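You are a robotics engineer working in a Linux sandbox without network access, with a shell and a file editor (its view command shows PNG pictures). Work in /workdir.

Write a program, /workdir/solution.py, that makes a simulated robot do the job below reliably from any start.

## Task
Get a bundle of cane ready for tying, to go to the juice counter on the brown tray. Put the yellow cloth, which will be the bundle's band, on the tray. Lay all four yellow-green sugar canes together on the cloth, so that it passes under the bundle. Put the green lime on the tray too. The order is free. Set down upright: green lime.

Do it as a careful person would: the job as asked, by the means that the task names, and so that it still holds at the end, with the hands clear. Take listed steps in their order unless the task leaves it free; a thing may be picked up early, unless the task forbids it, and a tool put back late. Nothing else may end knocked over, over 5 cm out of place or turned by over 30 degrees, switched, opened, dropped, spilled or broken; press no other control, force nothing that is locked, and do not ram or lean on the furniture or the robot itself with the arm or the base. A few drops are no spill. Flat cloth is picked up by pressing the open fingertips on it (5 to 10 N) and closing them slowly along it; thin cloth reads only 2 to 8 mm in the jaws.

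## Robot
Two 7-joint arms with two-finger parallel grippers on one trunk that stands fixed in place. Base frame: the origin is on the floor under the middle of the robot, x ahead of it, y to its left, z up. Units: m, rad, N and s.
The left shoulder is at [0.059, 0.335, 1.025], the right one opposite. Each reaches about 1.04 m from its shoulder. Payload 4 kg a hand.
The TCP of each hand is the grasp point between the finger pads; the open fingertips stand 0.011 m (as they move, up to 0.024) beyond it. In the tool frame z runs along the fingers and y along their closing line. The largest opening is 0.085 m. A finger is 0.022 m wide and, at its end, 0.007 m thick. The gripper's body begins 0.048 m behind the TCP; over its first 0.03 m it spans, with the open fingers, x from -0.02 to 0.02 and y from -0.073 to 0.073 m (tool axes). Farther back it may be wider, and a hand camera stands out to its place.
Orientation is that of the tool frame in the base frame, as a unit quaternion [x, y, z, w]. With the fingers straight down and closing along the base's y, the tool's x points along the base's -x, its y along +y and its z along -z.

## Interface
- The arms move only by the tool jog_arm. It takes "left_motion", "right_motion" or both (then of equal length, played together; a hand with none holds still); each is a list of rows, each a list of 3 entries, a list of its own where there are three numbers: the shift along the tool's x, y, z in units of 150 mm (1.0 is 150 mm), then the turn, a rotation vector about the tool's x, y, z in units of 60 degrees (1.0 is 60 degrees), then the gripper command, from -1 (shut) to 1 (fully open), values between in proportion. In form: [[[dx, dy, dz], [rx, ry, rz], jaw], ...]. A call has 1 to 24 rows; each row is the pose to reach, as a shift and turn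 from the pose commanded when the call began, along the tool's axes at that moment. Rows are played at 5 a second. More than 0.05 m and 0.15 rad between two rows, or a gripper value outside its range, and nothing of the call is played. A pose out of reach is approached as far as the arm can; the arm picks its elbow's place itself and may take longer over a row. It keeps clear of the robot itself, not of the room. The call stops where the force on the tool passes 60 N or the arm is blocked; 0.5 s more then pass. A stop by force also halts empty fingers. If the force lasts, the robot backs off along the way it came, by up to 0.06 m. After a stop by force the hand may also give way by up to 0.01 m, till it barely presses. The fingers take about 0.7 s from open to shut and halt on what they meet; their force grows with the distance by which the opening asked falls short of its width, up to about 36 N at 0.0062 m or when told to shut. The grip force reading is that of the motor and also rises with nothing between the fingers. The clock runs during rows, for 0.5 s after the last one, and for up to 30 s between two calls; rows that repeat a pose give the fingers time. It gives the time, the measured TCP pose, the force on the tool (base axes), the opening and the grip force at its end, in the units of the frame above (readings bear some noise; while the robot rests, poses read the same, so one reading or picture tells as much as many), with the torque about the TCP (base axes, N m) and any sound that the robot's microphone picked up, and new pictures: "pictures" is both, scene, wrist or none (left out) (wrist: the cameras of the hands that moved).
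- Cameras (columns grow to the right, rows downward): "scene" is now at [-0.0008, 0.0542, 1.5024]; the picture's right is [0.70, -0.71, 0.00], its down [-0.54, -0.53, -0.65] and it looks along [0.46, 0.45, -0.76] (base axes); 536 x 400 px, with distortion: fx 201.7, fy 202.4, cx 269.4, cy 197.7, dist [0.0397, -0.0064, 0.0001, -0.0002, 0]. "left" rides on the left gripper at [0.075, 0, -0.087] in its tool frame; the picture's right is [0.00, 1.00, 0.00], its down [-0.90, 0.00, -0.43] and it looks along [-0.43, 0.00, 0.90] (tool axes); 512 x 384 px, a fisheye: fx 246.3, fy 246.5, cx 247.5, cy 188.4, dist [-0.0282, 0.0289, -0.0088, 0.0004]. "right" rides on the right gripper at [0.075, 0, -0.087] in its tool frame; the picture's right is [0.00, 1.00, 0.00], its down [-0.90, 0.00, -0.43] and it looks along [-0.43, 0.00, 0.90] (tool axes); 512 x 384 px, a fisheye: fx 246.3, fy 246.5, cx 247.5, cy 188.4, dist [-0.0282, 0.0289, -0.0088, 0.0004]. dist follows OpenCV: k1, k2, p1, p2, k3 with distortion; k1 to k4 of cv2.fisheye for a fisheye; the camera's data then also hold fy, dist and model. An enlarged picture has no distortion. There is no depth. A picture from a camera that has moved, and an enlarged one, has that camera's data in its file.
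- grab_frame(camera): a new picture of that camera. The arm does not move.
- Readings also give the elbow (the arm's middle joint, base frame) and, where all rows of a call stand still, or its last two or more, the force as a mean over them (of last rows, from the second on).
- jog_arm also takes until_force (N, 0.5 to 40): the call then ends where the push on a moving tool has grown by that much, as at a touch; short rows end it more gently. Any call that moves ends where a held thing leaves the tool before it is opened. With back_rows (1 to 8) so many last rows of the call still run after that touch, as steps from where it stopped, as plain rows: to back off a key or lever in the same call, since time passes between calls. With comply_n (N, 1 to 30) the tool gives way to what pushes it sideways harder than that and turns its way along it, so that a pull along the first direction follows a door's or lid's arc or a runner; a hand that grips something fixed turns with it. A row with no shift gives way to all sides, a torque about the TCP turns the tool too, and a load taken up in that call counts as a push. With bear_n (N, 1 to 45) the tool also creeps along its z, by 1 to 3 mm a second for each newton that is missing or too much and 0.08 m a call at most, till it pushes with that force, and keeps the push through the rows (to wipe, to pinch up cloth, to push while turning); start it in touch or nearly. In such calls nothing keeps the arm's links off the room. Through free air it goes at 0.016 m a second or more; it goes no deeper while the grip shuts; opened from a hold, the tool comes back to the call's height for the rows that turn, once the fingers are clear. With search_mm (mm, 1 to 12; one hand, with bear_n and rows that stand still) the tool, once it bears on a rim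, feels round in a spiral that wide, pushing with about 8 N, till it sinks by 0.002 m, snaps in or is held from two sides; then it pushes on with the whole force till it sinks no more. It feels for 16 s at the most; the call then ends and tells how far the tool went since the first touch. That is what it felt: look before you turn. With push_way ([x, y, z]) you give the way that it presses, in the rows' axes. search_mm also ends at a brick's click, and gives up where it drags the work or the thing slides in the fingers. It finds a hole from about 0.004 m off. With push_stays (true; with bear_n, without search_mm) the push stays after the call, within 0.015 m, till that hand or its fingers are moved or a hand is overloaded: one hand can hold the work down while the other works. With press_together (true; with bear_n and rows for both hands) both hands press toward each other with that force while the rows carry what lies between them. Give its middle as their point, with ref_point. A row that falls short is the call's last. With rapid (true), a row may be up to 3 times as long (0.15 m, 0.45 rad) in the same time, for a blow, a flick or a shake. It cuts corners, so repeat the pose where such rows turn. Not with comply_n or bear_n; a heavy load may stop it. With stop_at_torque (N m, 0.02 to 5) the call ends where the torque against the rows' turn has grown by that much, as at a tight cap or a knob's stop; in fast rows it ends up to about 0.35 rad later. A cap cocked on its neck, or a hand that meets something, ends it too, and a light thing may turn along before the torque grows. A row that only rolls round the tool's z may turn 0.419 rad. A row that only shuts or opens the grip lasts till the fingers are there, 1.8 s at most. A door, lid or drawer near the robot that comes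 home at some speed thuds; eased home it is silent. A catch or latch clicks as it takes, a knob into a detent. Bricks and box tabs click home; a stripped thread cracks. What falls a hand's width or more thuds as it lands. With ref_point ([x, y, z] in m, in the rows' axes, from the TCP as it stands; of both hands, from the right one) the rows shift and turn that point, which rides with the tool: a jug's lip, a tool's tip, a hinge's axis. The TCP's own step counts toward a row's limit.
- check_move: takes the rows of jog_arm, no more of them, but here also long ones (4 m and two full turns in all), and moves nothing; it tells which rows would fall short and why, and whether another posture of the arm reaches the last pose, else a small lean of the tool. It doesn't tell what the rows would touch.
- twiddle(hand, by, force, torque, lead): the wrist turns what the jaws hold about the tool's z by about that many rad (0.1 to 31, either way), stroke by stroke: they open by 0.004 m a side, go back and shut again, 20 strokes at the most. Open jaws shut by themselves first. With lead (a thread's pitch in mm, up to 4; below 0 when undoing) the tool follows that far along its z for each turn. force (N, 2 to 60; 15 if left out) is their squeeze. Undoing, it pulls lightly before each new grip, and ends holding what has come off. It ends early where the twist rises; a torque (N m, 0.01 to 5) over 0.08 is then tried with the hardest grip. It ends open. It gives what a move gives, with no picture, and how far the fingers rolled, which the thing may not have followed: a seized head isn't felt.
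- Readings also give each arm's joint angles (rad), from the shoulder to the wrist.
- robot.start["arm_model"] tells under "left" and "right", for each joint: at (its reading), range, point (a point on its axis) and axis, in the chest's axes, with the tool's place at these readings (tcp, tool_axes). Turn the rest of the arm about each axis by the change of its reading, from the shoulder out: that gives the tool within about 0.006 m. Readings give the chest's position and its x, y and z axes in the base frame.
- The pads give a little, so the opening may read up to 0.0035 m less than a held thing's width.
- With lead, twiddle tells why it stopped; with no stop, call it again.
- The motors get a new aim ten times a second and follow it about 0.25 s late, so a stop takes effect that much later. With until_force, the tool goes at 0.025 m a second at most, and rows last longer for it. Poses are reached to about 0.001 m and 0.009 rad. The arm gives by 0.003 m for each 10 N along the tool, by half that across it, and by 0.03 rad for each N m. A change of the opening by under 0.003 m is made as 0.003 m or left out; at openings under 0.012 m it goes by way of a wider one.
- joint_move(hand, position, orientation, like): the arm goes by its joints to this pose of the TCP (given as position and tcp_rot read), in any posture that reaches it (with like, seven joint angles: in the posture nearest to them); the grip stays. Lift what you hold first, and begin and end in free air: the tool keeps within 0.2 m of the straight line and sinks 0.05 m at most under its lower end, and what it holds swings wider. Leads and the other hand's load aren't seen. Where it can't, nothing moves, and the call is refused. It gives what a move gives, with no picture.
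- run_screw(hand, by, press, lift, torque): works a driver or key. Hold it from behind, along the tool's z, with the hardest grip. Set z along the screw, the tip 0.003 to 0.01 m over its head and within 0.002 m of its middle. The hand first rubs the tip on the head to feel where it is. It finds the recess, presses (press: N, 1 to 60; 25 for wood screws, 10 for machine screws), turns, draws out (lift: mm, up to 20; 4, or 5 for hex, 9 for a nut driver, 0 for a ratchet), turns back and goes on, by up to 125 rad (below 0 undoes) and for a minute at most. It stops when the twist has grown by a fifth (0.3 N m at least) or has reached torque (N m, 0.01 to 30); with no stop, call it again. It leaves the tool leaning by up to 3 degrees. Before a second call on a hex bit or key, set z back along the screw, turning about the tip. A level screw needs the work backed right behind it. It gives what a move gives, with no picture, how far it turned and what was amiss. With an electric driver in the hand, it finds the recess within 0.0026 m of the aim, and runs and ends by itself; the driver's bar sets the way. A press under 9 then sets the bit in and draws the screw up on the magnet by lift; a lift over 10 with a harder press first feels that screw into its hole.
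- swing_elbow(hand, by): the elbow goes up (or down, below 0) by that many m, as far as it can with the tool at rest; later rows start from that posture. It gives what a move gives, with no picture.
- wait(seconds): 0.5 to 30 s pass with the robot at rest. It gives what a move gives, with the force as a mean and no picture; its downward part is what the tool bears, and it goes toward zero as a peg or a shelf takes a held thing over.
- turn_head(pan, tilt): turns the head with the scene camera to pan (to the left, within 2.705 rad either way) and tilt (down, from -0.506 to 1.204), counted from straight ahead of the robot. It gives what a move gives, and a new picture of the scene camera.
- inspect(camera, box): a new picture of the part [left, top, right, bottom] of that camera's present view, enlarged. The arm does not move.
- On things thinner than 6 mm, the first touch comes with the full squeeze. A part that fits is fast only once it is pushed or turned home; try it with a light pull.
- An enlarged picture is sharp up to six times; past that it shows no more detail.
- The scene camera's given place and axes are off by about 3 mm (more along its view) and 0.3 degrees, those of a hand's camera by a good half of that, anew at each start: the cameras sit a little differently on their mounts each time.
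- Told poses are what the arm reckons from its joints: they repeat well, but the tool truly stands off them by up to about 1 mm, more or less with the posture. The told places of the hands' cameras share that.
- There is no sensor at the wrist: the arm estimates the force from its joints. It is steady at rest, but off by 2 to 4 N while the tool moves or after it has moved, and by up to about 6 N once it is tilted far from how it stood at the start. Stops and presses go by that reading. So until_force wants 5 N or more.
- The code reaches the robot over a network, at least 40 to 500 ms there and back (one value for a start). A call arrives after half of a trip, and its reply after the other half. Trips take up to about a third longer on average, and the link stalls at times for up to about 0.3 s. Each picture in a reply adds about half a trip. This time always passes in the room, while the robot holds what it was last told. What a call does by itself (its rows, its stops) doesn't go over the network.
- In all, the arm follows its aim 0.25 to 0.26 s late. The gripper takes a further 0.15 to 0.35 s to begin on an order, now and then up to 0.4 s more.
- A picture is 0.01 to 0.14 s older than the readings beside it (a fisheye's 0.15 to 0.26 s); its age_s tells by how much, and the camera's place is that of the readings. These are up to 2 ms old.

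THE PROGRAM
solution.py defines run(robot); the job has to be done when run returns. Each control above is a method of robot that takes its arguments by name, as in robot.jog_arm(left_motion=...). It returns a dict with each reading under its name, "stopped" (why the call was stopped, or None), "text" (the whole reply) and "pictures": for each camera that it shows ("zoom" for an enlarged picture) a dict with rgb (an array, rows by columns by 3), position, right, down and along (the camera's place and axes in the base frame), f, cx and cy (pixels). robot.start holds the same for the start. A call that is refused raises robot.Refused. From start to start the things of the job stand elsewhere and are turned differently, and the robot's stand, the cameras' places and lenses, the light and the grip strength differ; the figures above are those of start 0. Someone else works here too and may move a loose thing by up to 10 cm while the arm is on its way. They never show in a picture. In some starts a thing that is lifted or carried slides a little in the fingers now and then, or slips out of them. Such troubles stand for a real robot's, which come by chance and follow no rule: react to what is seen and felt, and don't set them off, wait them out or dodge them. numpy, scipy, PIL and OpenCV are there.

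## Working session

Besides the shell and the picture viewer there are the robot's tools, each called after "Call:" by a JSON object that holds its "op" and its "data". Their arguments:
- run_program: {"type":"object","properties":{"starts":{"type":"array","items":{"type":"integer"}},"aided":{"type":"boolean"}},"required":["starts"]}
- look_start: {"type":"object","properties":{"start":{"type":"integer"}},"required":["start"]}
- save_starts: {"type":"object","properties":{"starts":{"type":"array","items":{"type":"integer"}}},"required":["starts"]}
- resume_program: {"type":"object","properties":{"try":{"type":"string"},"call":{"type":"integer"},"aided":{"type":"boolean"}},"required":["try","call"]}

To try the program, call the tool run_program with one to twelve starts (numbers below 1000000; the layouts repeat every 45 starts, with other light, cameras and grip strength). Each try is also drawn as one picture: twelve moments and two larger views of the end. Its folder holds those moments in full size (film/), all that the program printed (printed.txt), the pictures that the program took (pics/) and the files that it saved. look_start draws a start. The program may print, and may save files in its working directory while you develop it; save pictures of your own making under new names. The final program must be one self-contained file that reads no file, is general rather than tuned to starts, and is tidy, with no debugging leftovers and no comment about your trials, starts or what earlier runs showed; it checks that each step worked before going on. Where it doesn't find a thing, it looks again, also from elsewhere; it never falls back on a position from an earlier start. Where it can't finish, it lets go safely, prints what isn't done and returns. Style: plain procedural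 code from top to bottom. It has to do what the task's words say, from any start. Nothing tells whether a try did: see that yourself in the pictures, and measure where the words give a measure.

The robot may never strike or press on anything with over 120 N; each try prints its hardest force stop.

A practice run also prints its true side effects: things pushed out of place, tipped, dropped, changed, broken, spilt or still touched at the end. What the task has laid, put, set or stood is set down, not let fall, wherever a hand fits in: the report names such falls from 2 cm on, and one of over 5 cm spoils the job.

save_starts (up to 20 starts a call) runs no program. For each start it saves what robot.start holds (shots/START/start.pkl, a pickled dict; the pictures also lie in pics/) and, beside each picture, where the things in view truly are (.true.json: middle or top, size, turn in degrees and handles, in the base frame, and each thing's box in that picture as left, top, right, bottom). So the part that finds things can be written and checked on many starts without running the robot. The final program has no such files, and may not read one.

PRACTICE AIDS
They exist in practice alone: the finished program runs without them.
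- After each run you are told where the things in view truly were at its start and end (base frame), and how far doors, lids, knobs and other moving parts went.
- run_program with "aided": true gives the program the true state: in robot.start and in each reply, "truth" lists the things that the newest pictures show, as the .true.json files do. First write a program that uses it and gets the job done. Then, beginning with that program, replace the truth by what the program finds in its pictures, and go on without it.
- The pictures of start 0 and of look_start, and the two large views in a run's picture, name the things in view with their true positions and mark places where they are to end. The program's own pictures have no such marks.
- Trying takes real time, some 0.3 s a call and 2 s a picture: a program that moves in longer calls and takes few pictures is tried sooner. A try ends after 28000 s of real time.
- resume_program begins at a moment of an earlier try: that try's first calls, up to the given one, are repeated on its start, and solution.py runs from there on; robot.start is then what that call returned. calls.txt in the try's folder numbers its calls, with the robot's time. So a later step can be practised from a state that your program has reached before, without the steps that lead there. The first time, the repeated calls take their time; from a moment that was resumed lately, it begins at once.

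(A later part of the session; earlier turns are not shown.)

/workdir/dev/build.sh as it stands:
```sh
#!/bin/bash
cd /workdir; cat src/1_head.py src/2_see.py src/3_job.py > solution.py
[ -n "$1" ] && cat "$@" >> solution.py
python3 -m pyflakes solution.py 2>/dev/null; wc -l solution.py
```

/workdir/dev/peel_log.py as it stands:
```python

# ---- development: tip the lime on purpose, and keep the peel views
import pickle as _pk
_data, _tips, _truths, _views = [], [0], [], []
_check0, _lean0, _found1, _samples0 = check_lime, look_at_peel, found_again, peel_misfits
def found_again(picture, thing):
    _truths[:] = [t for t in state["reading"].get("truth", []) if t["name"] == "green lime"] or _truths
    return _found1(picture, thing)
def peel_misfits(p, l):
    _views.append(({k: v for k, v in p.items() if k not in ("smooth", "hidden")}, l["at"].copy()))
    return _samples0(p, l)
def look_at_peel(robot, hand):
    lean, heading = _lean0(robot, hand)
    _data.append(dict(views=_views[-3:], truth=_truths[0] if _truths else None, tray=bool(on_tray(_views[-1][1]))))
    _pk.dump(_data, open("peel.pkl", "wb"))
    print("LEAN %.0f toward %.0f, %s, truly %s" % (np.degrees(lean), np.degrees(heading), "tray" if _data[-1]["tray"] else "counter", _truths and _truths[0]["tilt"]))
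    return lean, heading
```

```bash
cd /workdir; grep -n -B14 -A14 "keeps its posture" runs/039_start316/log.txt | cut -c1-260
```

```text
105-54 148.6 bring<place_lime l p=[0.811, -0.064, 1.029] w=0.0850 F=[1.4, -0.5, -0.3] q=[0.8, 0.9, 0.5, 1.4, 0.2, -0.3, -0.5] 
106-   # found_again (0.956 -0.116 -1|1.00 0.00)
107-   # plan_carry left h=-0.37 t=1.25 s=0.6 room=0.033 (0.703 0.515 0|0.00 0.00)
108-55 150.6 bring<place_lime l p=[0.898, -0.094, 0.971] w=0.0683 F=[1.9, -0.7, -0.4] q=[0.7, 1.1, 0.5, 1.0, 0.2, -0.2, -0.6] 
109-   # found_again (0.956 -0.116 1|0.99 0.01)
110-56 151.8 bring<place_lime l p=[0.898, -0.094, 0.972] w=0.0683 F=[1.4, -0.5, 0.3] q=[0.7, 1.1, 0.4, 1.0, 0.2, -0.2, -0.6] 
111-57 155.0 feel_to<grasp l p=[0.949, -0.112, 0.937] w=0.0683 F=[0.3, -1.1, -0.8] q=[0.6, 1.3, 0.4, 0.6, 0.2, -0.0, -0.6] 
112-58 156.9 set_jaws<grasp<bring l p=[0.948, -0.113, 0.937] w=0.0472 F=[0.8, -0.8, -0.4] q=[0.6, 1.3, 0.4, 0.6, 0.2, 0.0, -0.6] 
113-59 162.3 carry<bring l p=[0.723, 0.314, 0.984] w=0.0472 F=[1.7, -1.3, -0.8] q=[0.7, 0.7, 0.8, 2.1, 0.2, -0.8, -0.6] 
114-60 164.9 carry<bring l p=[0.697, 0.513, 0.983] w=0.0468 F=[1.9, -2.4, -0.9] q=[0.3, 0.8, 0.9, 2.1, 0.4, -0.9, -0.7] 
115-61 167.8 feel_to<carry l p=[0.696, 0.514, 0.941] w=0.0472 F=[1.2, -2.1, 0.8] q=[0.3, 0.9, 0.8, 2.2, 0.2, -1.1, -0.7] row 10 (left hand): TOUCH 
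116-62 169.0 set_jaws<carry<bring l p=[0.696, 0.514, 0.941] w=0.0683 F=[1.2, -1.8, 0.1] q=[0.3, 0.9, 0.8, 2.2, 0.3, -1.0, -0.7] 
117-63 174.4 untwist<run l p=[0.401, 0.581, 1.11] w=0.0850 F=[1.3, -0.3, 0.4] q=[0.1, 0.4, 1.1, 1.4, 2.8, -1.6, -2.4] 
118-64 175.6 untwist<run<run l p=[0.401, 0.581, 1.11] w=0.0850 F=[0.6, -0.3, 0.4] q=[-0.0, 0.3, 0.9, 1.4, 2.9, -1.6, -2.4] 
119:   !! the left arm keeps its posture: it found no way there; nothing moved
120-65 178.3 look_at_tray<g l p=[0.605, 0.354, 1.128] w=0.0850 F=[0.5, -1.7, 0.0] q=[0.7, 0.4, 1.2, 1.4, 2.6, -1.2, -2.7] 
121-   @ L[0.703, 0.516, 0.93] y-102.0 t0 
122-   # look_at_tray T (0.664 0.389 -90|0.51 0.01) C (0.663 0.330 -90|0.85 0.02) area 0.86 L (0.704 0.516 0|0.87 0.13) K (0.663 0.391 -0|0.91 0.09) (0.722 -0.003 0|0.86 0.02) (0.750 -0.300 -0|0.67 0.01) (0.751 -0.239 -0|0.52 0.02) band [0.664 0.328 0.109] B (
123-   # plan_carry left h=0.00 t=0.40 s=1.4 room=0.144 (0.664 0.349 0|0.00 0.00)
124-66 182.1 bring<place_canes l p=[0.676, 0.061, 1.102] w=0.0850 F=[0.3, -0.7, 0.2] q=[0.9, 1.1, 2.1, 0.9, 1.6, -1.8, -3.1] 
125-   !! the left hand fell short; looking again
126-67 186.2 untwist<run l p=[0.399, 0.581, 1.111] w=0.0850 F=[0.2, -0.7, 0.3] q=[0.2, 0.6, 1.7, 1.4, 2.5, -1.8, -2.0] 
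127-68 189.4 untwist<run<run l p=[0.399, 0.581, 1.111] w=0.0850 F=[0.0, 0.0, 0.3] q=[-0.3, 0.3, 0.4, 1.4, 3.0, -1.5, -2.6] 
128-69 205.6 untwist<run<run l p=[0.4, 0.581, 1.11] w=0.0850 F=[-0.3, -0.3, 0.8] q=[-0.6, 0.3, -0.0, 1.3, -0.0, 1.5, 0.5] 
129-70 208.2 look_at_tray<g l p=[0.607, 0.384, 1.128] w=0.0850 F=[0.6, -2.2, 0.1] q=[-0.2, 0.3, -0.2, 1.3, 0.0, 1.1, 0.1] 
130-   # look_at_tray T (0.663 0.391 90|0.51 0.01) C (0.662 0.330 0|0.83 0.02) area 0.84 L (0.703 0.516 1|0.90 0.10) K (0.663 0.392 -0|0.88 0.12) (0.722 -0.003 0|0.86 0.02) (0.750 -0.300 -0|0.67 0.01) (0.751 -0.239 -0|0.52 0.02) band [0.663 0.329 0.11 ] B (0.9
131-   # plan_carry left h=0.00 t=0.40 s=1.4 room=0.144 (0.663 0.350 -0|0.00 0.00)
132-71 211.8 bring<place_canes l p=[0.693, -0.002, 1.097] w=0.0850 F=[0.1, -1.0, 0.8] q=[0.5, 0.8, -0.1, 0.6, 0.3, 1.4, -0.6] 
133-   # found_again (0.724 -0.003 0|0.96 0.04)
```

```bash
cd /workdir; head -75 runs/039_start330/log.txt | cut -c1-230
```

```text
/workdir/runs/039_start330
1 5.4 search<run l p=[0.416, 0.562, 1.11] w=0.0853 F=[0.6, -1.4, 1.7] q=[-0.1, 0.3, 0.7, 1.4, -0.2, 1.6, 0.6] r p=[0.46, -0.471, 1.11] w=0.0853 F=[0.0, 0.0, -0.4] q=[0.0, 0.3, 0.5, 1.4, -0.1, 1.5, 0.6] 
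2 6.7 search<run l p=[0.416, 0.561, 1.11] w=0.0853 F=[0.8, -1.6, 1.4] q=[-0.1, 0.3, 0.7, 1.4, -0.2, 1.6, 0.6] r p=[0.46, -0.471, 1.11] w=0.0853 F=[0.1, 0.0, -0.4] q=[0.0, 0.3, 0.5, 1.4, -0.1, 1.5, 0.6] 
3 8.0 search<run<run 
   @ C[0.647, -0.002, 0.901] yNone tNone 1.0 T[0.66, 0.34, 0.904] y180.0 tNone  K[0.75, -0.16, 0.914] y-90.0 t90  K[0.75, -0.225, 0.914] y-90.0 t90  K[0.75, -0.29, 0.914] y-90.0 t90  K[0.75, -0.35, 0.914] y-90.0 t90  L[0.993, 0.16
   # find_fixtures (0.862 -0.200 0|0.00 0.00)
   # note_unknown T (0.659 0.340 89|1.00 0.00) C (0.647 -0.001 87|0.99 0.01) area 1.02 L (0.993 0.163 1|0.96 0.04) K (0.749 -0.224 0|0.99 0.01) (0.749 -0.289 0|1.00 0.00) (0.750 -0.159 0|1.00 0.00) (0.749 -0.349 -0|1.00 0.00) band
4 12.2 look_at_tray<g l p=[0.609, 0.306, 1.131] w=0.0853 F=[0.0, 0.1, 0.6] q=[0.3, 0.3, 0.4, 1.3, -0.2, 1.2, 0.1] 
   # look_at_tray T (0.664 0.343 -90|0.93 0.00) C (0.651 0.001 88|0.97 0.03) area 0.66 L (0.993 0.163 1|0.96 0.04) K (0.749 -0.224 0|0.99 0.01) (0.749 -0.289 0|1.00 0.00) (0.750 -0.159 0|1.00 0.00) (0.749 -0.349 -0|1.00 0.00) band
5 15.3 look<place_cloth l p=[0.588, 0.036, 1.092] w=0.0853 F=[1.1, -0.4, 0.7] q=[0.9, 0.5, 0.4, 1.3, 0.1, 1.1, -0.6] 
   @ B[0.995, 0.05, 1.035] y-90.0 t0 
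   # found_again (0.650 -0.001 88|0.95 0.02)
   # leading_corner 1 depth -0.029
   # leading_corner -1 depth -0.029
6 18.1 press_on<slide l p=[0.649, 0.001, 0.949] w=0.0853 F=[0.0, 0.0, 1.7] q=[0.5, 0.9, 0.1, 0.9, -0.2, 1.3, 0.3] 
7 20.8 feel_to<press_on l p=[0.649, -0.0, 0.913] w=0.0853 F=[1.0, -0.3, 2.3] q=[0.5, 0.9, 0.1, 0.9, -0.2, 1.2, 0.3] row 10 (left hand): TOUCH 
8 23.9 slide<place_cloth l p=[0.662, -0.021, 0.913] w=0.0853 F=[-0.2, 0.2, 6.3] q=[0.6, 1.0, 0.3, 0.8, -0.2, 1.3, -0.1] 
9 27.2 look_at_tray<g l p=[0.608, 0.308, 1.124] w=0.0853 F=[0.1, -0.2, 0.2] q=[0.3, 0.3, 0.4, 1.4, -0.1, 1.1, 0.1] 
   @ C[0.661, -0.024, 0.901] yNone tNone 1.0
   # look_at_tray T (0.664 0.343 90|0.92 0.00) C (0.663 -0.019 21|0.97 0.03) area 0.58 L (0.993 0.163 1|0.96 0.04) K (0.749 -0.224 0|0.99 0.01) (0.749 -0.289 0|1.00 0.00) (0.750 -0.159 0|1.00 0.00) (0.749 -0.349 -0|1.00 0.00) band
10 30.2 look<place_cloth l p=[0.597, 0.024, 1.094] w=0.0853 F=[0.9, 0.6, -0.5] q=[0.8, 0.5, 0.3, 1.2, 0.1, 1.1, -0.6] 
   # found_again (0.664 -0.022 21|0.97 0.02)
   # leading_corner 1 depth -0.017
   # leading_corner -1 depth -0.097
   # leading_corner 1 depth -0.017
11 32.4 look<lift_corner l p=[0.694, 0.093, 1.003] w=0.0853 F=[0.5, -0.8, -0.1] q=[0.5, 0.9, 0.2, 0.7, -0.1, 1.5, -0.3] 
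   # found_again (0.662 -0.023 21|0.78 0.02)
   # leading_corner 1 depth -0.020
12 34.2 press_on<lift_corner l p=[0.702, 0.09, 0.961] w=0.0201 F=[-0.3, 0.1, 1.0] q=[0.5, 0.9, 0.2, 0.7, -0.1, 1.4, -0.3] 
13 36.8 feel_to<press_on l p=[0.702, 0.091, 0.927] w=0.0201 F=[-0.2, -1.2, 2.2] q=[0.5, 0.9, 0.2, 0.8, -0.1, 1.3, -0.3] row 9 (left hand): TOUCH p
14 43.6 lift_corner<place_cloth l p=[0.704, 0.091, 0.926] w=0.0000 F=[-0.4, 0.1, 6.5] q=[0.5, 0.9, 0.2, 0.8, -0.1, 1.3, -0.3] 
   !! the pinch caught no cloth; looking again
15 46.7 look_at_tray<g l p=[0.613, 0.337, 1.127] w=0.0853 F=[0.7, -0.6, -0.8] q=[0.2, 0.3, 0.2, 1.3, -0.1, 1.2, 0.1] 
   # look_at_tray T (0.664 0.343 -90|0.91 0.00) C (0.665 -0.019 20|0.97 0.03) area 0.58 L (0.993 0.163 1|0.96 0.04) K (0.749 -0.224 0|0.99 0.01) (0.749 -0.289 0|1.00 0.00) (0.750 -0.159 0|1.00 0.00) (0.749 -0.349 -0|1.00 0.00) ban
16 49.9 look<place_cloth l p=[0.599, 0.024, 1.094] w=0.0853 F=[1.0, 0.1, -0.1] q=[0.8, 0.5, 0.2, 1.2, 0.2, 1.1, -0.6] 
   # found_again (0.664 -0.022 20|0.97 0.02)
   # leading_corner 1 depth -0.020
   # leading_corner -1 depth -0.095
   # leading_corner 1 depth -0.020
17 52.1 look<lift_corner l p=[0.693, 0.09, 1.003] w=0.0853 F=[1.4, -0.6, 0.4] q=[0.4, 0.9, 0.1, 0.7, -0.1, 1.5, -0.3] 
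   # found_again (0.663 -0.022 20|0.79 0.03)
   # leading_corner 1 depth -0.023
18 53.9 press_on<lift_corner l p=[0.703, 0.088, 0.962] w=0.0201 F=[1.6, -1.2, 1.5] q=[0.4, 0.9, 0.1, 0.7, -0.1, 1.4, -0.3] 
19 56.4 feel_to<press_on l p=[0.703, 0.088, 0.927] w=0.0201 F=[1.7, 0.3, 1.9] q=[0.4, 0.9, 0.1, 0.8, -0.1, 1.3, -0.3] row 9 (left hand): TOUCH p
20 62.9 lift_corner<place_cloth l p=[0.704, 0.087, 0.926] w=0.0014 F=[1.6, -0.5, 7.4] q=[0.4, 0.9, 0.1, 0.8, -0.1, 1.3, -0.3] 
21 67.1 lift_corner<place_cloth l p=[0.73, 0.227, 0.939] w=0.0014 F=[0.9, 0.2, -0.9] q=[0.2, 0.9, 0.1, 0.9, -0.1, 1.3, -0.1] 
22 68.6 set_jaws<lift_corner<place_cloth l p=[0.73, 0.227, 0.94] w=0.0354 F=[1.0, -1.0, -0.5] q=[0.2, 0.9, 0.1, 0.8, -0.1, 1.3, -0.1] 
23 71.2 look_at_tray<g l p=[0.614, 0.338, 1.13] w=0.0847 F=[0.0, -0.5, 1.1] q=[0.1, 0.3, 0.1, 1.3, -0.1, 1.2, 0.1] 
   @ C[0.697, 0.126, 0.906] yNone tNone 0.99
   # look_at_tray T (0.663 0.344 90|0.74 0.00) C (0.699 0.132 27|0.92 0.08) area 0.93 L (0.993 0.163 1|0.96 0.04) K (0.749 -0.224 0|0.99 0.01) (0.749 -0.289 0|1.00 0.00) (0.750 -0.159 0|1.00 0.00) (0.749 -0.349 -0|1.00 0.00) band 
24 73.9 look<place_cloth l p=[0.638, 0.13, 1.093] w=0.0847 F=[1.0, -0.6, 0.5] q=[0.5, 0.4, 0.1, 1.3, 0.2, 1.0, -0.5] 
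   # found_again (0.699 0.129 25|0.95 0.05)
   # leading_corner 1 depth 0.124
   # leading_corner -1 depth 0.046
25 76.1 press_on<slide l p=[0.627, 0.19, 0.965] w=0.0000 F=[-0.4, 1.0, 2.2] q=[0.3, 0.6, 0.0, 1.3, 0.0, 1.1, -0.3] 
26 78.7 feel_to<press_on l p=[0.627, 0.19, 0.93] w=0.0000 F=[2.3, -0.5, 1.7] q=[0.3, 0.6, 0.0, 1.3, 0.0, 1.0, -0.2] row 9 (left hand): TOUCH p
27 81.7 slide<place_cloth l p=[0.66, 0.369, 0.93] w=0.0000 F=[1.4, -2.0, 4.5] q=[-0.1, 0.7, 0.0, 1.3, -0.0, 1.0, 0.1] 
28 84.2 look_at_tray<g l p=[0.613, 0.34, 1.127] w=0.0853 F=[2.3, -0.3, -0.9] q=[-0.0, 0.3, 0.0, 1.3, -0.0, 1.2, 0.0] 
   @ C[0.684, 0.274, 0.905] yNone tNone 1.0
   # look_at_tray T (0.663 0.343 -90|0.55 0.00) C (0.687 0.276 82|0.97 0.02) area 0.99 L (0.993 0.163 1|0.96 0.04) K (0.749 -0.224 0|0.99 0.01) (0.749 -0.289 0|1.00 0.00) (0.750 -0.159 0|1.00 0.00) (0.749 -0.349 -0|1.00 0.00) band
   # plan_carry left h=-0.38 t=0.94 s=0.9 room=0.025 (0.702 0.469 0|0.00 0.00)
   # plan_carry left h=-0.38 t=0.94 s=0.9 room=0.025 (0.702 0.469 0|0.00 0.00)
29 87.6 bring<place_lime l p=[0.892, 0.203, 1.06] w=0.0853 F=[1.7, -0.1, 1.0] q=[-0.1, 0.8, -0.3, 1.0, -0.2, 0.4, 0.5] 
   # found_again (0.996 0.163 0|0.98 0.02)
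   # plan_carry left h=-0.28 t=0.92 s=0.9 room=0.011 (0.702 0.469 0|0.00 0.00)
30 89.6 bring<place_lime l p=[0.956, 0.173, 0.978] w=0.0683 F=[0.7, -0.1, 1.4] q=[0.1, 1.0, -0.1, 0.8, -0.2, 0.4, 0.3] 
   # found_again (0.995 0.163 1|0.96 0.04)
31 91.0 bring<place_lime l p=[0.955, 0.175, 0.979] w=0.0683 F=[1.2, -0.1, 1.1] q=[0.1, 1.0, -0.1, 0.8, -0.2, 0.4, 0.3] 
32 94.5 feel_to<grasp l p=[0.992, 0.163, 0.926] w=0.0683 F=[0.6, -0.8, 0.4] q=[0.1, 1.2, -0.1, 0.5, -0.2, 0.5, 0.3] 
33 96.7 set_jaws<grasp<bring l p=[0.992, 0.164, 0.927] w=0.0476 F=[0.8, -0.7, 0.7] q=[0.1, 1.2, -0.1, 0.5, -0.2, 0.5, 0.3] 
34 102.2 carry<bring l p=[0.702, 0.468, 0.973] w=0.0473 F=[0.9, -3.5, 1.5] q=[-0.3, 0.5, -0.1, 1.9, -0.2, -0.2, 0.2] 
35 103.1 carry<bring l p=[0.702, 0.469, 0.972] w=0.0473 F=[0.8, -3.5, 1.4] q=[-0.3, 0.5, -0.1, 1.9, -0.2, -0.2, 0.2] 
36 105.8 feel_to<carry l p=[0.702, 0.469, 0.931] w=0.0473 F=[0.3, -2.1, 5.6] q=[-0.3, 0.6, -0.1, 2.0, -0.2, -0.3, 0.2] 
37 107.6 set_jaws<carry<bring l p=[0.702, 0.469, 0.931] w=0.0683 F=[0.9, -1.8, 1.9] q=[-0.3, 0.6, -0.1, 2.0, -0.2, -0.3, 0.2] 
38 111.1 untwist<run l p=[0.416, 0.561, 1.108] w=0.0853 F=[1.4, -0.3, -0.1] q=[-0.5, 0.3, 0.1, 1.4, -0.0, 1.5, 0.5] 
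```

```bash
cd /workdir; grep -n "L\[\|!!\|lime\|plan_carry" runs/039_start341/log.txt | cut -c1-230 | head -70
```

```text
5:   @ C[0.647, -0.002, 0.901] yNone tNone 1.0 T[0.66, 0.34, 0.904] y-180.0 tNone  K[0.75, -0.16, 0.914] y-90.0 t90  K[0.75, -0.225, 0.914] y-90.0 t90  K[0.75, -0.29, 0.914] y-90.0 t90  K[0.75, -0.35, 0.914] y-90.0 t90  L[0.948, -
55:   # plan_carry right h=0.41 t=0.86 s=1.0 room=0.018 (0.763 0.047 0|0.00 0.00)
56:   # plan_carry right h=0.00 t=0.30 s=1.5 room=0.047 (0.721 -0.009 -1|0.00 0.00)
59:   # plan_carry right h=0.00 t=0.30 s=1.5 room=0.046 (0.722 -0.009 -1|0.00 0.00)
71:   # plan_carry left h=-0.41 t=0.98 s=0.9 room=-0.008 (0.708 0.465 0|0.00 0.00)
72:   # plan_carry left h=-0.01 t=0.40 s=1.4 room=0.187 (0.667 0.341 -1|0.00 0.00)
75:   # plan_carry left h=-0.01 t=0.40 s=1.4 room=0.185 (0.667 0.341 -1|0.00 0.00)
87:   # plan_carry right h=0.41 t=0.86 s=1.0 room=0.018 (0.764 0.047 0|0.00 0.00)
88:   # plan_carry right h=-0.01 t=0.30 s=1.5 room=0.039 (0.712 0.008 -0|0.00 0.00)
91:   # plan_carry right h=-0.00 t=0.30 s=1.5 room=0.038 (0.713 0.008 -0|0.00 0.00)
103:   # plan_carry left h=-0.41 t=0.98 s=0.9 room=-0.008 (0.708 0.465 0|0.00 0.00)
104:   # plan_carry left h=-0.00 t=0.40 s=1.4 room=0.203 (0.667 0.301 -0|0.00 0.00)
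107:   # plan_carry left h=-0.00 t=0.40 s=1.4 room=0.198 (0.667 0.301 -0|0.00 0.00)
119:   # plan_carry right h=0.41 t=0.86 s=1.0 room=0.018 (0.764 0.047 0|0.00 0.00)
120:   # plan_carry right h=-0.01 t=0.30 s=1.5 room=0.077 (0.709 -0.004 -0|0.00 0.00)
123:   # plan_carry right h=-0.00 t=0.30 s=1.5 room=0.077 (0.709 -0.004 -0|0.00 0.00)
135:   # plan_carry left h=-0.41 t=0.98 s=0.9 room=-0.008 (0.708 0.465 0|0.00 0.00)
136:   # plan_carry left h=-0.00 t=0.40 s=1.4 room=0.198 (0.667 0.260 -0|0.00 0.00)
139:   # plan_carry left h=-0.01 t=0.40 s=1.4 room=0.197 (0.667 0.260 -0|0.00 0.00)
151:   # plan_carry right h=0.41 t=0.86 s=1.0 room=0.018 (0.764 0.047 0|0.00 0.00)
152:   # plan_carry right h=-0.00 t=0.30 s=1.5 room=0.124 (0.705 -0.009 -1|0.00 0.00)
155:   # plan_carry right h=-0.00 t=0.30 s=1.5 room=0.123 (0.705 -0.009 -1|0.00 0.00)
167:   # plan_carry left h=-0.41 t=0.98 s=0.9 room=-0.008 (0.707 0.465 0|0.00 0.00)
168:   # plan_carry left h=-0.01 t=0.40 s=1.4 room=0.196 (0.665 0.217 -0|0.00 0.00)
171:   # plan_carry left h=-0.01 t=0.40 s=1.4 room=0.194 (0.665 0.217 -0|0.00 0.00)
183:   # plan_carry right h=0.41 t=0.86 s=1.0 room=0.018 (0.763 0.047 0|0.00 0.00)
195:   # plan_carry right h=0.41 t=0.86 s=1.0 room=0.018 (0.763 0.047 0|0.00 0.00)
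196:108 281.9 bring<place_lime r p=[0.858, -0.092, 1.067] w=0.0851 F=[-1.4, 0.6, -0.1] q=[0.2, 0.8, -0.0, 1.0, -0.2, 0.5, 0.3] 
198:   # plan_carry right h=0.41 t=0.86 s=1.0 room=0.013 (0.763 0.046 0|0.00 0.00)
199:109 284.7 bring<place_lime r p=[0.912, -0.069, 0.982] w=0.0684 F=[-2.1, -0.9, -0.5] q=[0.2, 1.0, -0.0, 0.8, -0.2, 0.5, 0.3] 
200:   @ L[0.883, 0.0, 0.925] y-25.0 t46 
201:   !! the lime is not where it was; looking again
204:111 292.8 search<place_lime l p=[0.401, 0.585, 1.109] w=0.0851 F=[0.0, -0.4, 0.2] q=[-0.6, 0.3, 0.0, 1.3, -0.0, 1.5, 0.5] r p=[0.464, -0.444, 1.11] w=0.0851 F=[1.8, 1.7, 0.6] q=[-0.2, 0.3, 0.2, 1.4, -0.0, 1.5, 0.5] 
205:112 293.8 search<place_lime<run 
209:   # plan_carry left h=-0.39 t=0.70 s=1.1 room=0.051 (0.707 0.465 0|0.00 0.00)
210:114 301.4 bring<place_lime l p=[0.814, 0.029, 1.082] w=0.0851 F=[-0.4, 1.9, 0.1] q=[0.3, 0.8, -0.2, 0.8, 0.2, 0.9, -0.1] 
212:   # plan_carry left h=-0.39 t=0.70 s=1.1 room=0.058 (0.707 0.465 0|0.00 0.00)
213:115 303.3 bring<place_lime l p=[0.859, 0.01, 0.987] w=0.0684 F=[-0.3, 1.0, 2.2] q=[0.3, 1.0, -0.2, 0.7, 0.2, 0.8, -0.1] 
215:116 304.6 bring<place_lime l p=[0.857, 0.009, 0.986] w=0.0684 F=[0.0, 1.1, 2.5] q=[0.3, 1.0, -0.2, 0.7, 0.2, 0.8, -0.1] 
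225:   @ L[0.707, 0.465, 0.929] y9.0 t46 
233:   !! LEAN 46 toward 160, tray, truly 46
234:   !! the lime lies tipped; standing it up
237:   # plan_carry left h=0.90 t=0.40 s=1.4 room=0.025 (0.642 -0.200 0|0.94 0.06)
238:130 339.2 bring<stand_lime l p=[0.696, 0.447, 1.1] w=0.0851 F=[0.6, -0.1, 0.1] q=[0.0, 0.6, 0.1, 0.9, 0.2, 1.4, -0.8] 
240:   # plan_carry left h=0.90 t=0.40 s=1.4 room=0.024 (0.642 -0.200 0|0.94 0.06)
241:131 341.2 bring<stand_lime l p=[0.703, 0.46, 0.996] w=0.0684 F=[-1.3, 0.7, 0.5] q=[0.0, 0.7, 0.2, 1.1, 0.2, 1.1, -0.9] 
243:132 342.4 bring<stand_lime l p=[0.703, 0.459, 0.996] w=0.0684 F=[-1.1, -0.4, 0.1] q=[0.0, 0.7, 0.2, 1.1, 0.2, 1.1, -0.9] 
247:   !! stopped in row 24 (left hand): the held thing left the tool; the commanded pose is now the measured one; looking again
249:   @ L[0.605, -0.12, 0.923] y-84.0 t76 
251:137 359.9 search<place_lime l p=[0.399, 0.583, 1.11] w=0.0847 F=[-0.4, 0.0, 1.9] q=[-0.6, 0.3, 0.1, 1.3, -0.0, 1.5, 0.5] r p=[0.464, -0.444, 1.11] w=0.0851 F=[0.8, 2.4, 0.3] q=[-0.2, 0.3, 0.2, 1.4, -0.0, 1.5, 0.5] 
252:138 360.9 search<place_lime<run 
256:140 368.6 stand_lime<place_lime l p=[0.4, 0.584, 1.11] w=0.0847 F=[-0.1, -1.6, 1.6] q=[-0.6, 0.3, 0.1, 1.3, -0.0, 1.5, 0.5] 
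263:   !! LEAN 76 toward 215, counter, truly 76
264:144 381.1 tilt_lime<stand_lime r p=[0.605, -0.119, 0.992] w=0.0684 F=[0.1, 3.2, 0.9] q=[0.6, 0.7, 0.6, 1.0, -0.4, 1.5, -2.7] 
266:146 386.3 set_jaws<grasp<tilt_lime r p=[0.606, -0.119, 0.929] w=0.0455 F=[2.8, 0.8, 1.6] q=[0.6, 0.8, 0.6, 1.1, -0.4, 1.3, -2.6] 
267:147 391.8 carry<tilt_lime r p=[0.633, -0.136, 0.974] w=0.0455 F=[1.4, 2.0, -1.0] q=[-0.4, 0.7, -0.5, 1.5, -0.7, 0.9, 0.9] 
268:148 394.4 carry<tilt_lime r p=[0.642, -0.14, 0.975] w=0.0455 F=[1.5, 1.8, 0.4] q=[-0.6, 1.0, -0.9, 1.6, -0.6, 0.7, 1.9] 
270:150 398.6 set_jaws<carry<tilt_lime r p=[0.642, -0.141, 0.929] w=0.0681 F=[-0.5, 1.6, 1.4] q=[-0.6, 1.1, -0.9, 1.6, -0.6, 0.7, 2.0] 
272:   @ L[0.643, -0.14, 0.926] y99.0 t0 
274:152 406.4 stand_lime<place_lime l p=[0.4, 0.585, 1.109] w=0.0847 F=[-0.5, -0.7, 0.4] q=[-0.6, 0.3, 0.1, 1.3, -0.0, 1.5, 0.5] 
281:   !! LEAN 0 toward 35, counter, truly 0
284:   # plan_carry left h=-0.68 t=0.40 s=1.4 room=0.165 (0.707 0.466 0|0.00 0.00)
285:157 420.3 bring<place_lime l p=[0.624, -0.124, 1.098] w=0.0847 F=[-2.3, -0.9, 1.9] q=[0.6, 0.8, -0.3, 0.6, 0.2, 1.4, -0.1] 
287:   # plan_carry left h=-0.69 t=0.40 s=1.4 room=0.163 (0.707 0.466 0|0.00 0.00)
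288:158 422.2 bring<place_lime l p=[0.638, -0.135, 0.992] w=0.0681 F=[0.5, -0.4, 1.2] q=[0.6, 0.8, -0.3, 0.9, 0.3, 1.1, -0.1] 
290:159 423.5 bring<place_lime l p=[0.637, -0.135, 0.993] w=0.0681 F=[1.8, 0.0, 0.7] q=[0.6, 0.8, -0.3, 0.9, 0.3, 1.1, -0.1] 
298:   @ L[0.706, 0.464, 0.93] y149.0 t0 
306:   !! LEAN 0 toward 40, tray, truly 0
310:   !! done
```

```bash
cd /workdir; sed -n 192,212p runs/039_start341/log.txt | cut -c1-330; ls runs/039_start341/pics | sed -n 50,75p; grep -n "T\[" runs/039_start330/log.txt | cut -c1-200
```

```text
107 277.1 look_at_tray<g l p=[0.608, 0.306, 1.13] w=0.0851 F=[-1.0, 0.5, 2.6] q=[-0.1, 0.3, -0.2, 1.3, 0.1, 1.1, -0.1] 
   @ C[0.663, 0.275, 0.905] yNone tNone 0.91 K[0.659, 0.316, 0.919] y-91.0 t90  K[0.661, 0.287, 0.919] y-91.0 t90  K[0.661, 0.23, 0.919] y-91.0 t90 
   # look_at_tray T (0.666 0.340 90|0.52 0.00) C (0.664 0.265 89|0.34 0.10) area 0.34 L (0.948 -0.054 2|0.99 0.01) K (0.663 0.316 -1|0.90 0.10) (0.665 0.286 -1|0.91 0.09) (0.665 0.256 -1|0.91 0.09) (0.664 0.228 -1|0.84 0.16) band [0.666 0.274 0.1  ] B (0.996 0.036 0|0.00 0.00)
   # plan_carry right h=0.41 t=0.86 s=1.0 room=0.018 (0.763 0.047 0|0.00 0.00)
108 281.9 bring<place_lime r p=[0.858, -0.092, 1.067] w=0.0851 F=[-1.4, 0.6, -0.1] q=[0.2, 0.8, -0.0, 1.0, -0.2, 0.5, 0.3] 
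   # found_again (0.947 -0.054 1|0.99 0.01)
   # plan_carry right h=0.41 t=0.86 s=1.0 room=0.013 (0.763 0.046 0|0.00 0.00)
109 284.7 bring<place_lime r p=[0.912, -0.069, 0.982] w=0.0684 F=[-2.1, -0.9, -0.5] q=[0.2, 1.0, -0.0, 0.8, -0.2, 0.5, 0.3] 
   @ L[0.883, 0.0, 0.925] y-25.0 t46 
   !! the lime is not where it was; looking again
110 289.2 look_at_tray<g l p=[0.608, 0.336, 1.13] w=0.0851 F=[-1.1, 0.3, -0.6] q=[-0.1, 0.3, -0.2, 1.3, 0.1, 1.1, -0.0] r p=[0.464, -0.443, 1.11] w=0.0851 F=[1.9, 2.0, -1.1] q=[-0.2, 0.2, 0.2, 1.4, -0.0, 1.5, 0.5] 
   # look_at_tray T (0.668 0.340 90|0.53 0.00) C (0.663 0.264 88|0.33 0.10) area 0.33 L None K (0.663 0.315 -1|0.91 0.09) (0.665 0.285 -1|0.91 0.09) (0.666 0.254 -1|0.88 0.12) (0.666 0.226 -1|0.73 0.19) band [0.667 0.274 0.1  ] B (0.990 0.038 0|0.00 0.00)
111 292.8 search<place_lime l p=[0.401, 0.585, 1.109] w=0.0851 F=[0.0, -0.4, 0.2] q=[-0.6, 0.3, 0.0, 1.3, -0.0, 1.5, 0.5] r p=[0.464, -0.444, 1.11] w=0.0851 F=[1.8, 1.7, 0.6] q=[-0.2, 0.3, 0.2, 1.4, -0.0, 1.5, 0.5] 
112 293.8 search<place_lime<run 
   # note_unknown T (0.668 0.340 90|0.53 0.00) C (0.663 0.264 88|0.33 0.10) area 0.33 L (0.882 0.000 -2|0.97 0.03) K (0.663 0.315 -1|0.91 0.09) (0.665 0.285 -1|0.91 0.09) (0.666 0.254 -1|0.88 0.12) (0.666 0.226 -1|0.73 0.19) band [0.667 0.274 0.1  ] B (0.990 0.038 0|0.00 0.00)
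113 297.6 look_at_tray<g l p=[0.611, 0.335, 1.13] w=0.0851 F=[-1.7, 0.9, 1.2] q=[-0.1, 0.3, -0.2, 1.3, 0.1, 1.1, -0.0] 
   # look_at_tray T (0.667 0.340 -90|0.53 0.00) C (0.662 0.264 88|0.33 0.10) area 0.33 L (0.882 0.000 -2|0.97 0.03) K (0.663 0.314 -1|0.90 0.10) (0.665 0.284 -1|0.91 0.09) (0.666 0.254 -2|0.87 0.13) (0.666 0.226 -1|0.72 0.19) band [0.667 0.274 0.1  ] B (0.990 0.038 0|0.00 0.00)
   # plan_carry left h=-0.39 t=0.70 s=1.1 room=0.051 (0.707 0.465 0|0.00 0.00)
114 301.4 bring<place_lime l p=[0.814, 0.029, 1.082] w=0.0851 F=[-0.4, 1.9, 0.1] q=[0.3, 0.8, -0.2, 0.8, 0.2, 0.9, -0.1] 
   # found_again (0.886 -0.000 1|1.00 0.00)
   # plan_carry left h=-0.39 t=0.70 s=1.1 room=0.058 (0.707 0.465 0|0.00 0.00)
075_left.png
077_left.json
077_left.png
085_left.json
085_left.png
087_right.json
087_right.png
088_right.json
088_right.png
097_left.json
097_left.png
097_right.json
097_right.png
098_left.json
098_left.png
099_left.json
099_left.png
108_left.json
108_left.png
109_right.json
109_right.png
110_right.json
110_right.png
118_left.json
118_left.png
118_right.json
5:   @ C[0.647, -0.002, 0.901] yNone tNone 1.0 T[0.66, 0.34, 0.904] y180.0 tNone  K[0.75, -0.16, 0.914] y-90.0 t90  K[0.75, -0.225, 0.914] y-90.0 t90  K[0.75, -0.29, 0.914] y-90.0 t90  K[0.75, -0.35, 
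79:   @ C[0.651, 0.286, 0.905] yNone tNone 1.0 T[0.634, 0.353, 0.904] y174.0 tNone  L[0.704, 0.469, 0.93] y72.0 t0 
```

```bash
cd /workdir; cat dev/mont.py; grep -n -B6 -A6 "not where" runs/039_start318/log.txt | cut -c1-250
```

```text
import sys,cv2,numpy as np
def mont(files,out,cols=3,scale=1.0,label=True):
    ims=[]
    for f in files:
        im=cv2.imread(f) if isinstance(f,str) else f
        if scale!=1: im=cv2.resize(im,None,fx=scale,fy=scale,interpolation=cv2.INTER_AREA if scale<1 else cv2.INTER_CUBIC)
        if label and isinstance(f,str): cv2.putText(im,f[-34:],(3,12),0,0.4,(255,0,255),1)
        ims.append(im)
    h=max(i.shape[0] for i in ims);w=max(i.shape[1] for i in ims)
    rows=(len(ims)+cols-1)//cols
    M=np.zeros((rows*h,cols*w,3),np.uint8)
    for k,i in enumerate(ims):
        M[k//cols*h:k//cols*h+i.shape[0],k%cols*w:k%cols*w+i.shape[1]]=i
    cv2.imwrite(out,M)
if __name__=='__main__':
    mont(sys.argv[4:],sys.argv[1],int(sys.argv[2]),float(sys.argv[3]))
56-   # plan_carry left h=-0.23 t=0.80 s=1.0 room=0.040 (0.756 0.467 0|0.00 0.00)
57-27 85.0 bring<place_lime l p=[0.865, 0.145, 1.072] w=0.0848 F=[-2.4, 0.0, -0.5] q=[0.2, 0.8, -0.2, 0.9, 0.2, 0.7, -0.1] 
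58-   # found_again (0.952 0.127 0|0.99 0.01)
59-   # plan_carry left h=-0.23 t=0.80 s=1.0 room=0.040 (0.756 0.467 0|0.00 0.00)
60-28 87.1 bring<place_lime l p=[0.918, 0.135, 0.984] w=0.0680 F=[-1.7, 0.6, 0.1] q=[0.2, 1.0, -0.2, 0.8, 0.2, 0.6, -0.1] 
61-   @ L[0.912, 0.067, 0.926] y99.0 t0 
62:   !! the lime is not where it was; looking again
63-29 90.5 look_at_tray<g l p=[0.643, 0.336, 1.128] w=0.0848 F=[-3.7, 1.2, -0.1] q=[-0.2, 0.3, -0.2, 1.3, 0.1, 1.1, -0.1] 
64-   # look_at_tray T (0.714 0.342 90|0.55 0.00) C (0.711 0.282 89|0.95 0.02) area 0.97 L None K (0.803 -0.159 0|0.99 0.01) (0.803 -0.224 0|0.99 0.01) (0.803 -0.348 -0|0.99 0.01) (0.804 -0.289 0|0.99 0.01) band [0.714 0.281 0.111] B (1.050 0.052 0|0
65-30 93.7 search<place_lime l p=[0.428, 0.538, 1.11] w=0.0848 F=[-0.7, 0.8, -0.2] q=[-0.6, 0.3, -0.1, 1.3, 0.0, 1.5, 0.4] r p=[0.45, -0.496, 1.11] w=0.0851 F=[-0.2, -1.9, 0.3] q=[0.0, 0.3, 0.6, 1.4, -0.2, 1.5, 0.6] 
66-31 94.9 search<place_lime<run 
67-   # note_unknown T (0.714 0.342 90|0.55 0.00) C (0.711 0.282 89|0.95 0.02) area 0.97 L (0.915 0.066 0|0.99 0.01) K (0.803 -0.159 0|0.99 0.01) (0.803 -0.224 0|0.99 0.01) (0.803 -0.348 -0|0.99 0.01) (0.804 -0.289 0|0.99 0.01) band [0.714 0.281 0.11
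68-32 98.8 look_at_tray<g l p=[0.644, 0.338, 1.128] w=0.0848 F=[-2.1, 0.9, -0.4] q=[-0.1, 0.3, -0.2, 1.3, 0.1, 1.1, -0.0] 
```

```bash
cd /workdir; sed -n 72,86p runs/039_start330/log.txt | cut -c1-260; sed -n 96,106p runs/039_start316/log.txt | cut -c1-260
```

```text
35 103.1 carry<bring l p=[0.702, 0.469, 0.972] w=0.0473 F=[0.8, -3.5, 1.4] q=[-0.3, 0.5, -0.1, 1.9, -0.2, -0.2, 0.2] 
36 105.8 feel_to<carry l p=[0.702, 0.469, 0.931] w=0.0473 F=[0.3, -2.1, 5.6] q=[-0.3, 0.6, -0.1, 2.0, -0.2, -0.3, 0.2] 
37 107.6 set_jaws<carry<bring l p=[0.702, 0.469, 0.931] w=0.0683 F=[0.9, -1.8, 1.9] q=[-0.3, 0.6, -0.1, 2.0, -0.2, -0.3, 0.2] 
38 111.1 untwist<run l p=[0.416, 0.561, 1.108] w=0.0853 F=[1.4, -0.3, -0.1] q=[-0.5, 0.3, 0.1, 1.4, -0.0, 1.5, 0.5] 
39 112.0 untwist<run<run l p=[0.416, 0.561, 1.108] w=0.0853 F=[1.5, -0.3, 0.0] q=[-0.5, 0.3, 0.1, 1.4, -0.0, 1.5, 0.5] 
40 113.2 untwist<run<run l p=[0.416, 0.561, 1.11] w=0.0853 F=[0.5, 0.3, -0.7] q=[-0.6, 0.3, 0.0, 1.3, 0.0, 1.5, 0.5] 
41 115.9 look_at_tray<g l p=[0.614, 0.339, 1.132] w=0.0853 F=[1.2, -0.3, 1.1] q=[-0.1, 0.3, -0.1, 1.3, 0.1, 1.2, -0.0] 
   @ C[0.651, 0.286, 0.905] yNone tNone 1.0 T[0.634, 0.353, 0.904] y174.0 tNone  L[0.704, 0.469, 0.93] y72.0 t0 
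   # look_at_tray T (0.636 0.357 84|0.50 0.00) C (0.653 0.287 76|0.95 0.02) area 0.97 L (0.705 0.473 1|0.93 0.07) K (0.749 -0.224 0|0.99 0.01) (0.749 -0.289 0|1.00 0.00) (0.750 -0.159 0|1.00 0.00) (0.749 -0.349 -0|1.00 0.00) band [0.629 0.293 0.112] B (1.005 0
   # leading_corner 1 depth 0.234
   # leading_corner -1 depth 0.258
42 118.7 press_on<slide l p=[0.651, 0.288, 0.952] w=0.0853 F=[2.1, 0.4, 0.5] q=[-0.0, 0.7, -0.2, 1.3, 0.1, 1.1, -0.0] 
43 121.3 feel_to<press_on l p=[0.651, 0.286, 0.918] w=0.0853 F=[0.4, -0.3, 0.7] q=[-0.0, 0.7, -0.2, 1.3, 0.1, 1.0, -0.0] row 10 (left hand): TOUCH 
44 124.3 slide<place_cloth l p=[0.629, 0.298, 0.917] w=0.0853 F=[1.6, -2.5, 4.1] q=[-0.0, 0.6, -0.2, 1.4, 0.1, 0.9, -0.1] 
45 126.8 look_at_tray<g l p=[0.591, 0.356, 1.128] w=0.0853 F=[0.4, -0.1, 0.0] q=[-0.2, 0.3, -0.2, 1.3, 0.0, 1.2, 0.2] 
49 133.4 set_jaws<grasp<bring r p=[0.746, -0.174, 0.928] w=0.0273 F=[-2.6, 0.9, -0.4] q=[0.5, 0.9, 0.5, 1.0, -0.4, 1.0, -0.1] 
50 136.4 carry<bring r p=[0.717, -0.003, 0.973] w=0.0273 F=[0.1, 0.0, -2.5] q=[0.7, 1.0, 0.5, 0.7, -0.3, 1.3, -0.4] 
51 139.3 feel_to<carry r p=[0.718, -0.003, 0.93] w=0.0273 F=[0.8, -0.5, -0.7] q=[0.7, 1.0, 0.5, 0.8, -0.3, 1.2, -0.3] row 10 (right hand): TOUCH
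52 140.5 set_jaws<carry<bring r p=[0.718, -0.003, 0.93] w=0.0523 F=[0.3, 0.2, 0.6] q=[0.7, 1.0, 0.5, 0.8, -0.3, 1.2, -0.3] 
53 144.5 look_at_tray<g l p=[0.607, 0.356, 1.129] w=0.0850 F=[0.9, -1.2, 0.2] q=[-0.2, 0.3, -0.3, 1.3, 0.1, 1.1, -0.0] r p=[0.463, -0.447, 1.11] w=0.0850 F=[-0.9, -0.8, -0.9] q=[0.2, 0.3, 0.6, 1.4, -0.2, 1.5, 0.6] 
   @ K[0.722, -0.004, 0.914] y-90.0 t90 
   # look_at_tray T (0.663 0.390 90|0.53 0.01) C (0.663 0.330 0|0.84 0.03) area 0.85 L (0.954 -0.117 0|1.00 0.00) K (0.663 0.391 -0|0.89 0.11) (0.722 -0.003 0|0.86 0.02) (0.750 -0.300 -0|0.67 0.01) (0.751 -0.239 -0|0.52 0.02) band [0.663 0.328 0.11 ] B (0.994 
   # plan_carry left h=-0.37 t=1.25 s=0.6 room=0.033 (0.703 0.515 0|0.00 0.00)
   # plan_carry left h=-0.37 t=1.25 s=0.6 room=0.033 (0.703 0.515 0|0.00 0.00)
54 148.6 bring<place_lime l p=[0.811, -0.064, 1.029] w=0.0850 F=[1.4, -0.5, -0.3] q=[0.8, 0.9, 0.5, 1.4, 0.2, -0.3, -0.5] 
   # found_again (0.956 -0.116 -1|1.00 0.00)
```

View /workdir/runs/039_start330/film.png

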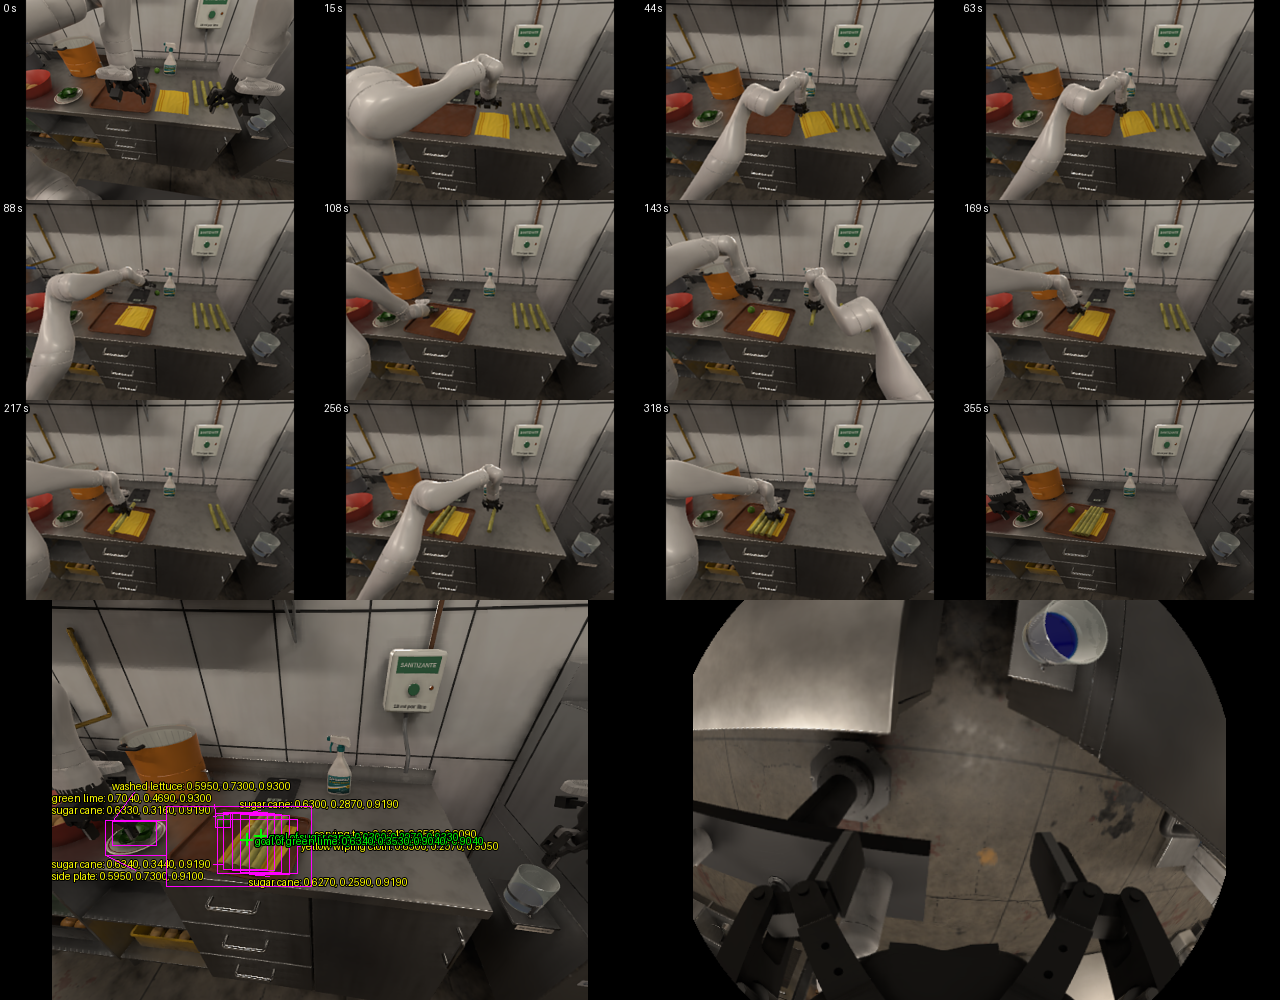

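```bash
cd /workdir; sh dev/build.sh dev/debug.py dev/peel_log.py dev/faults.py
```

```text
1502 solution.py
```

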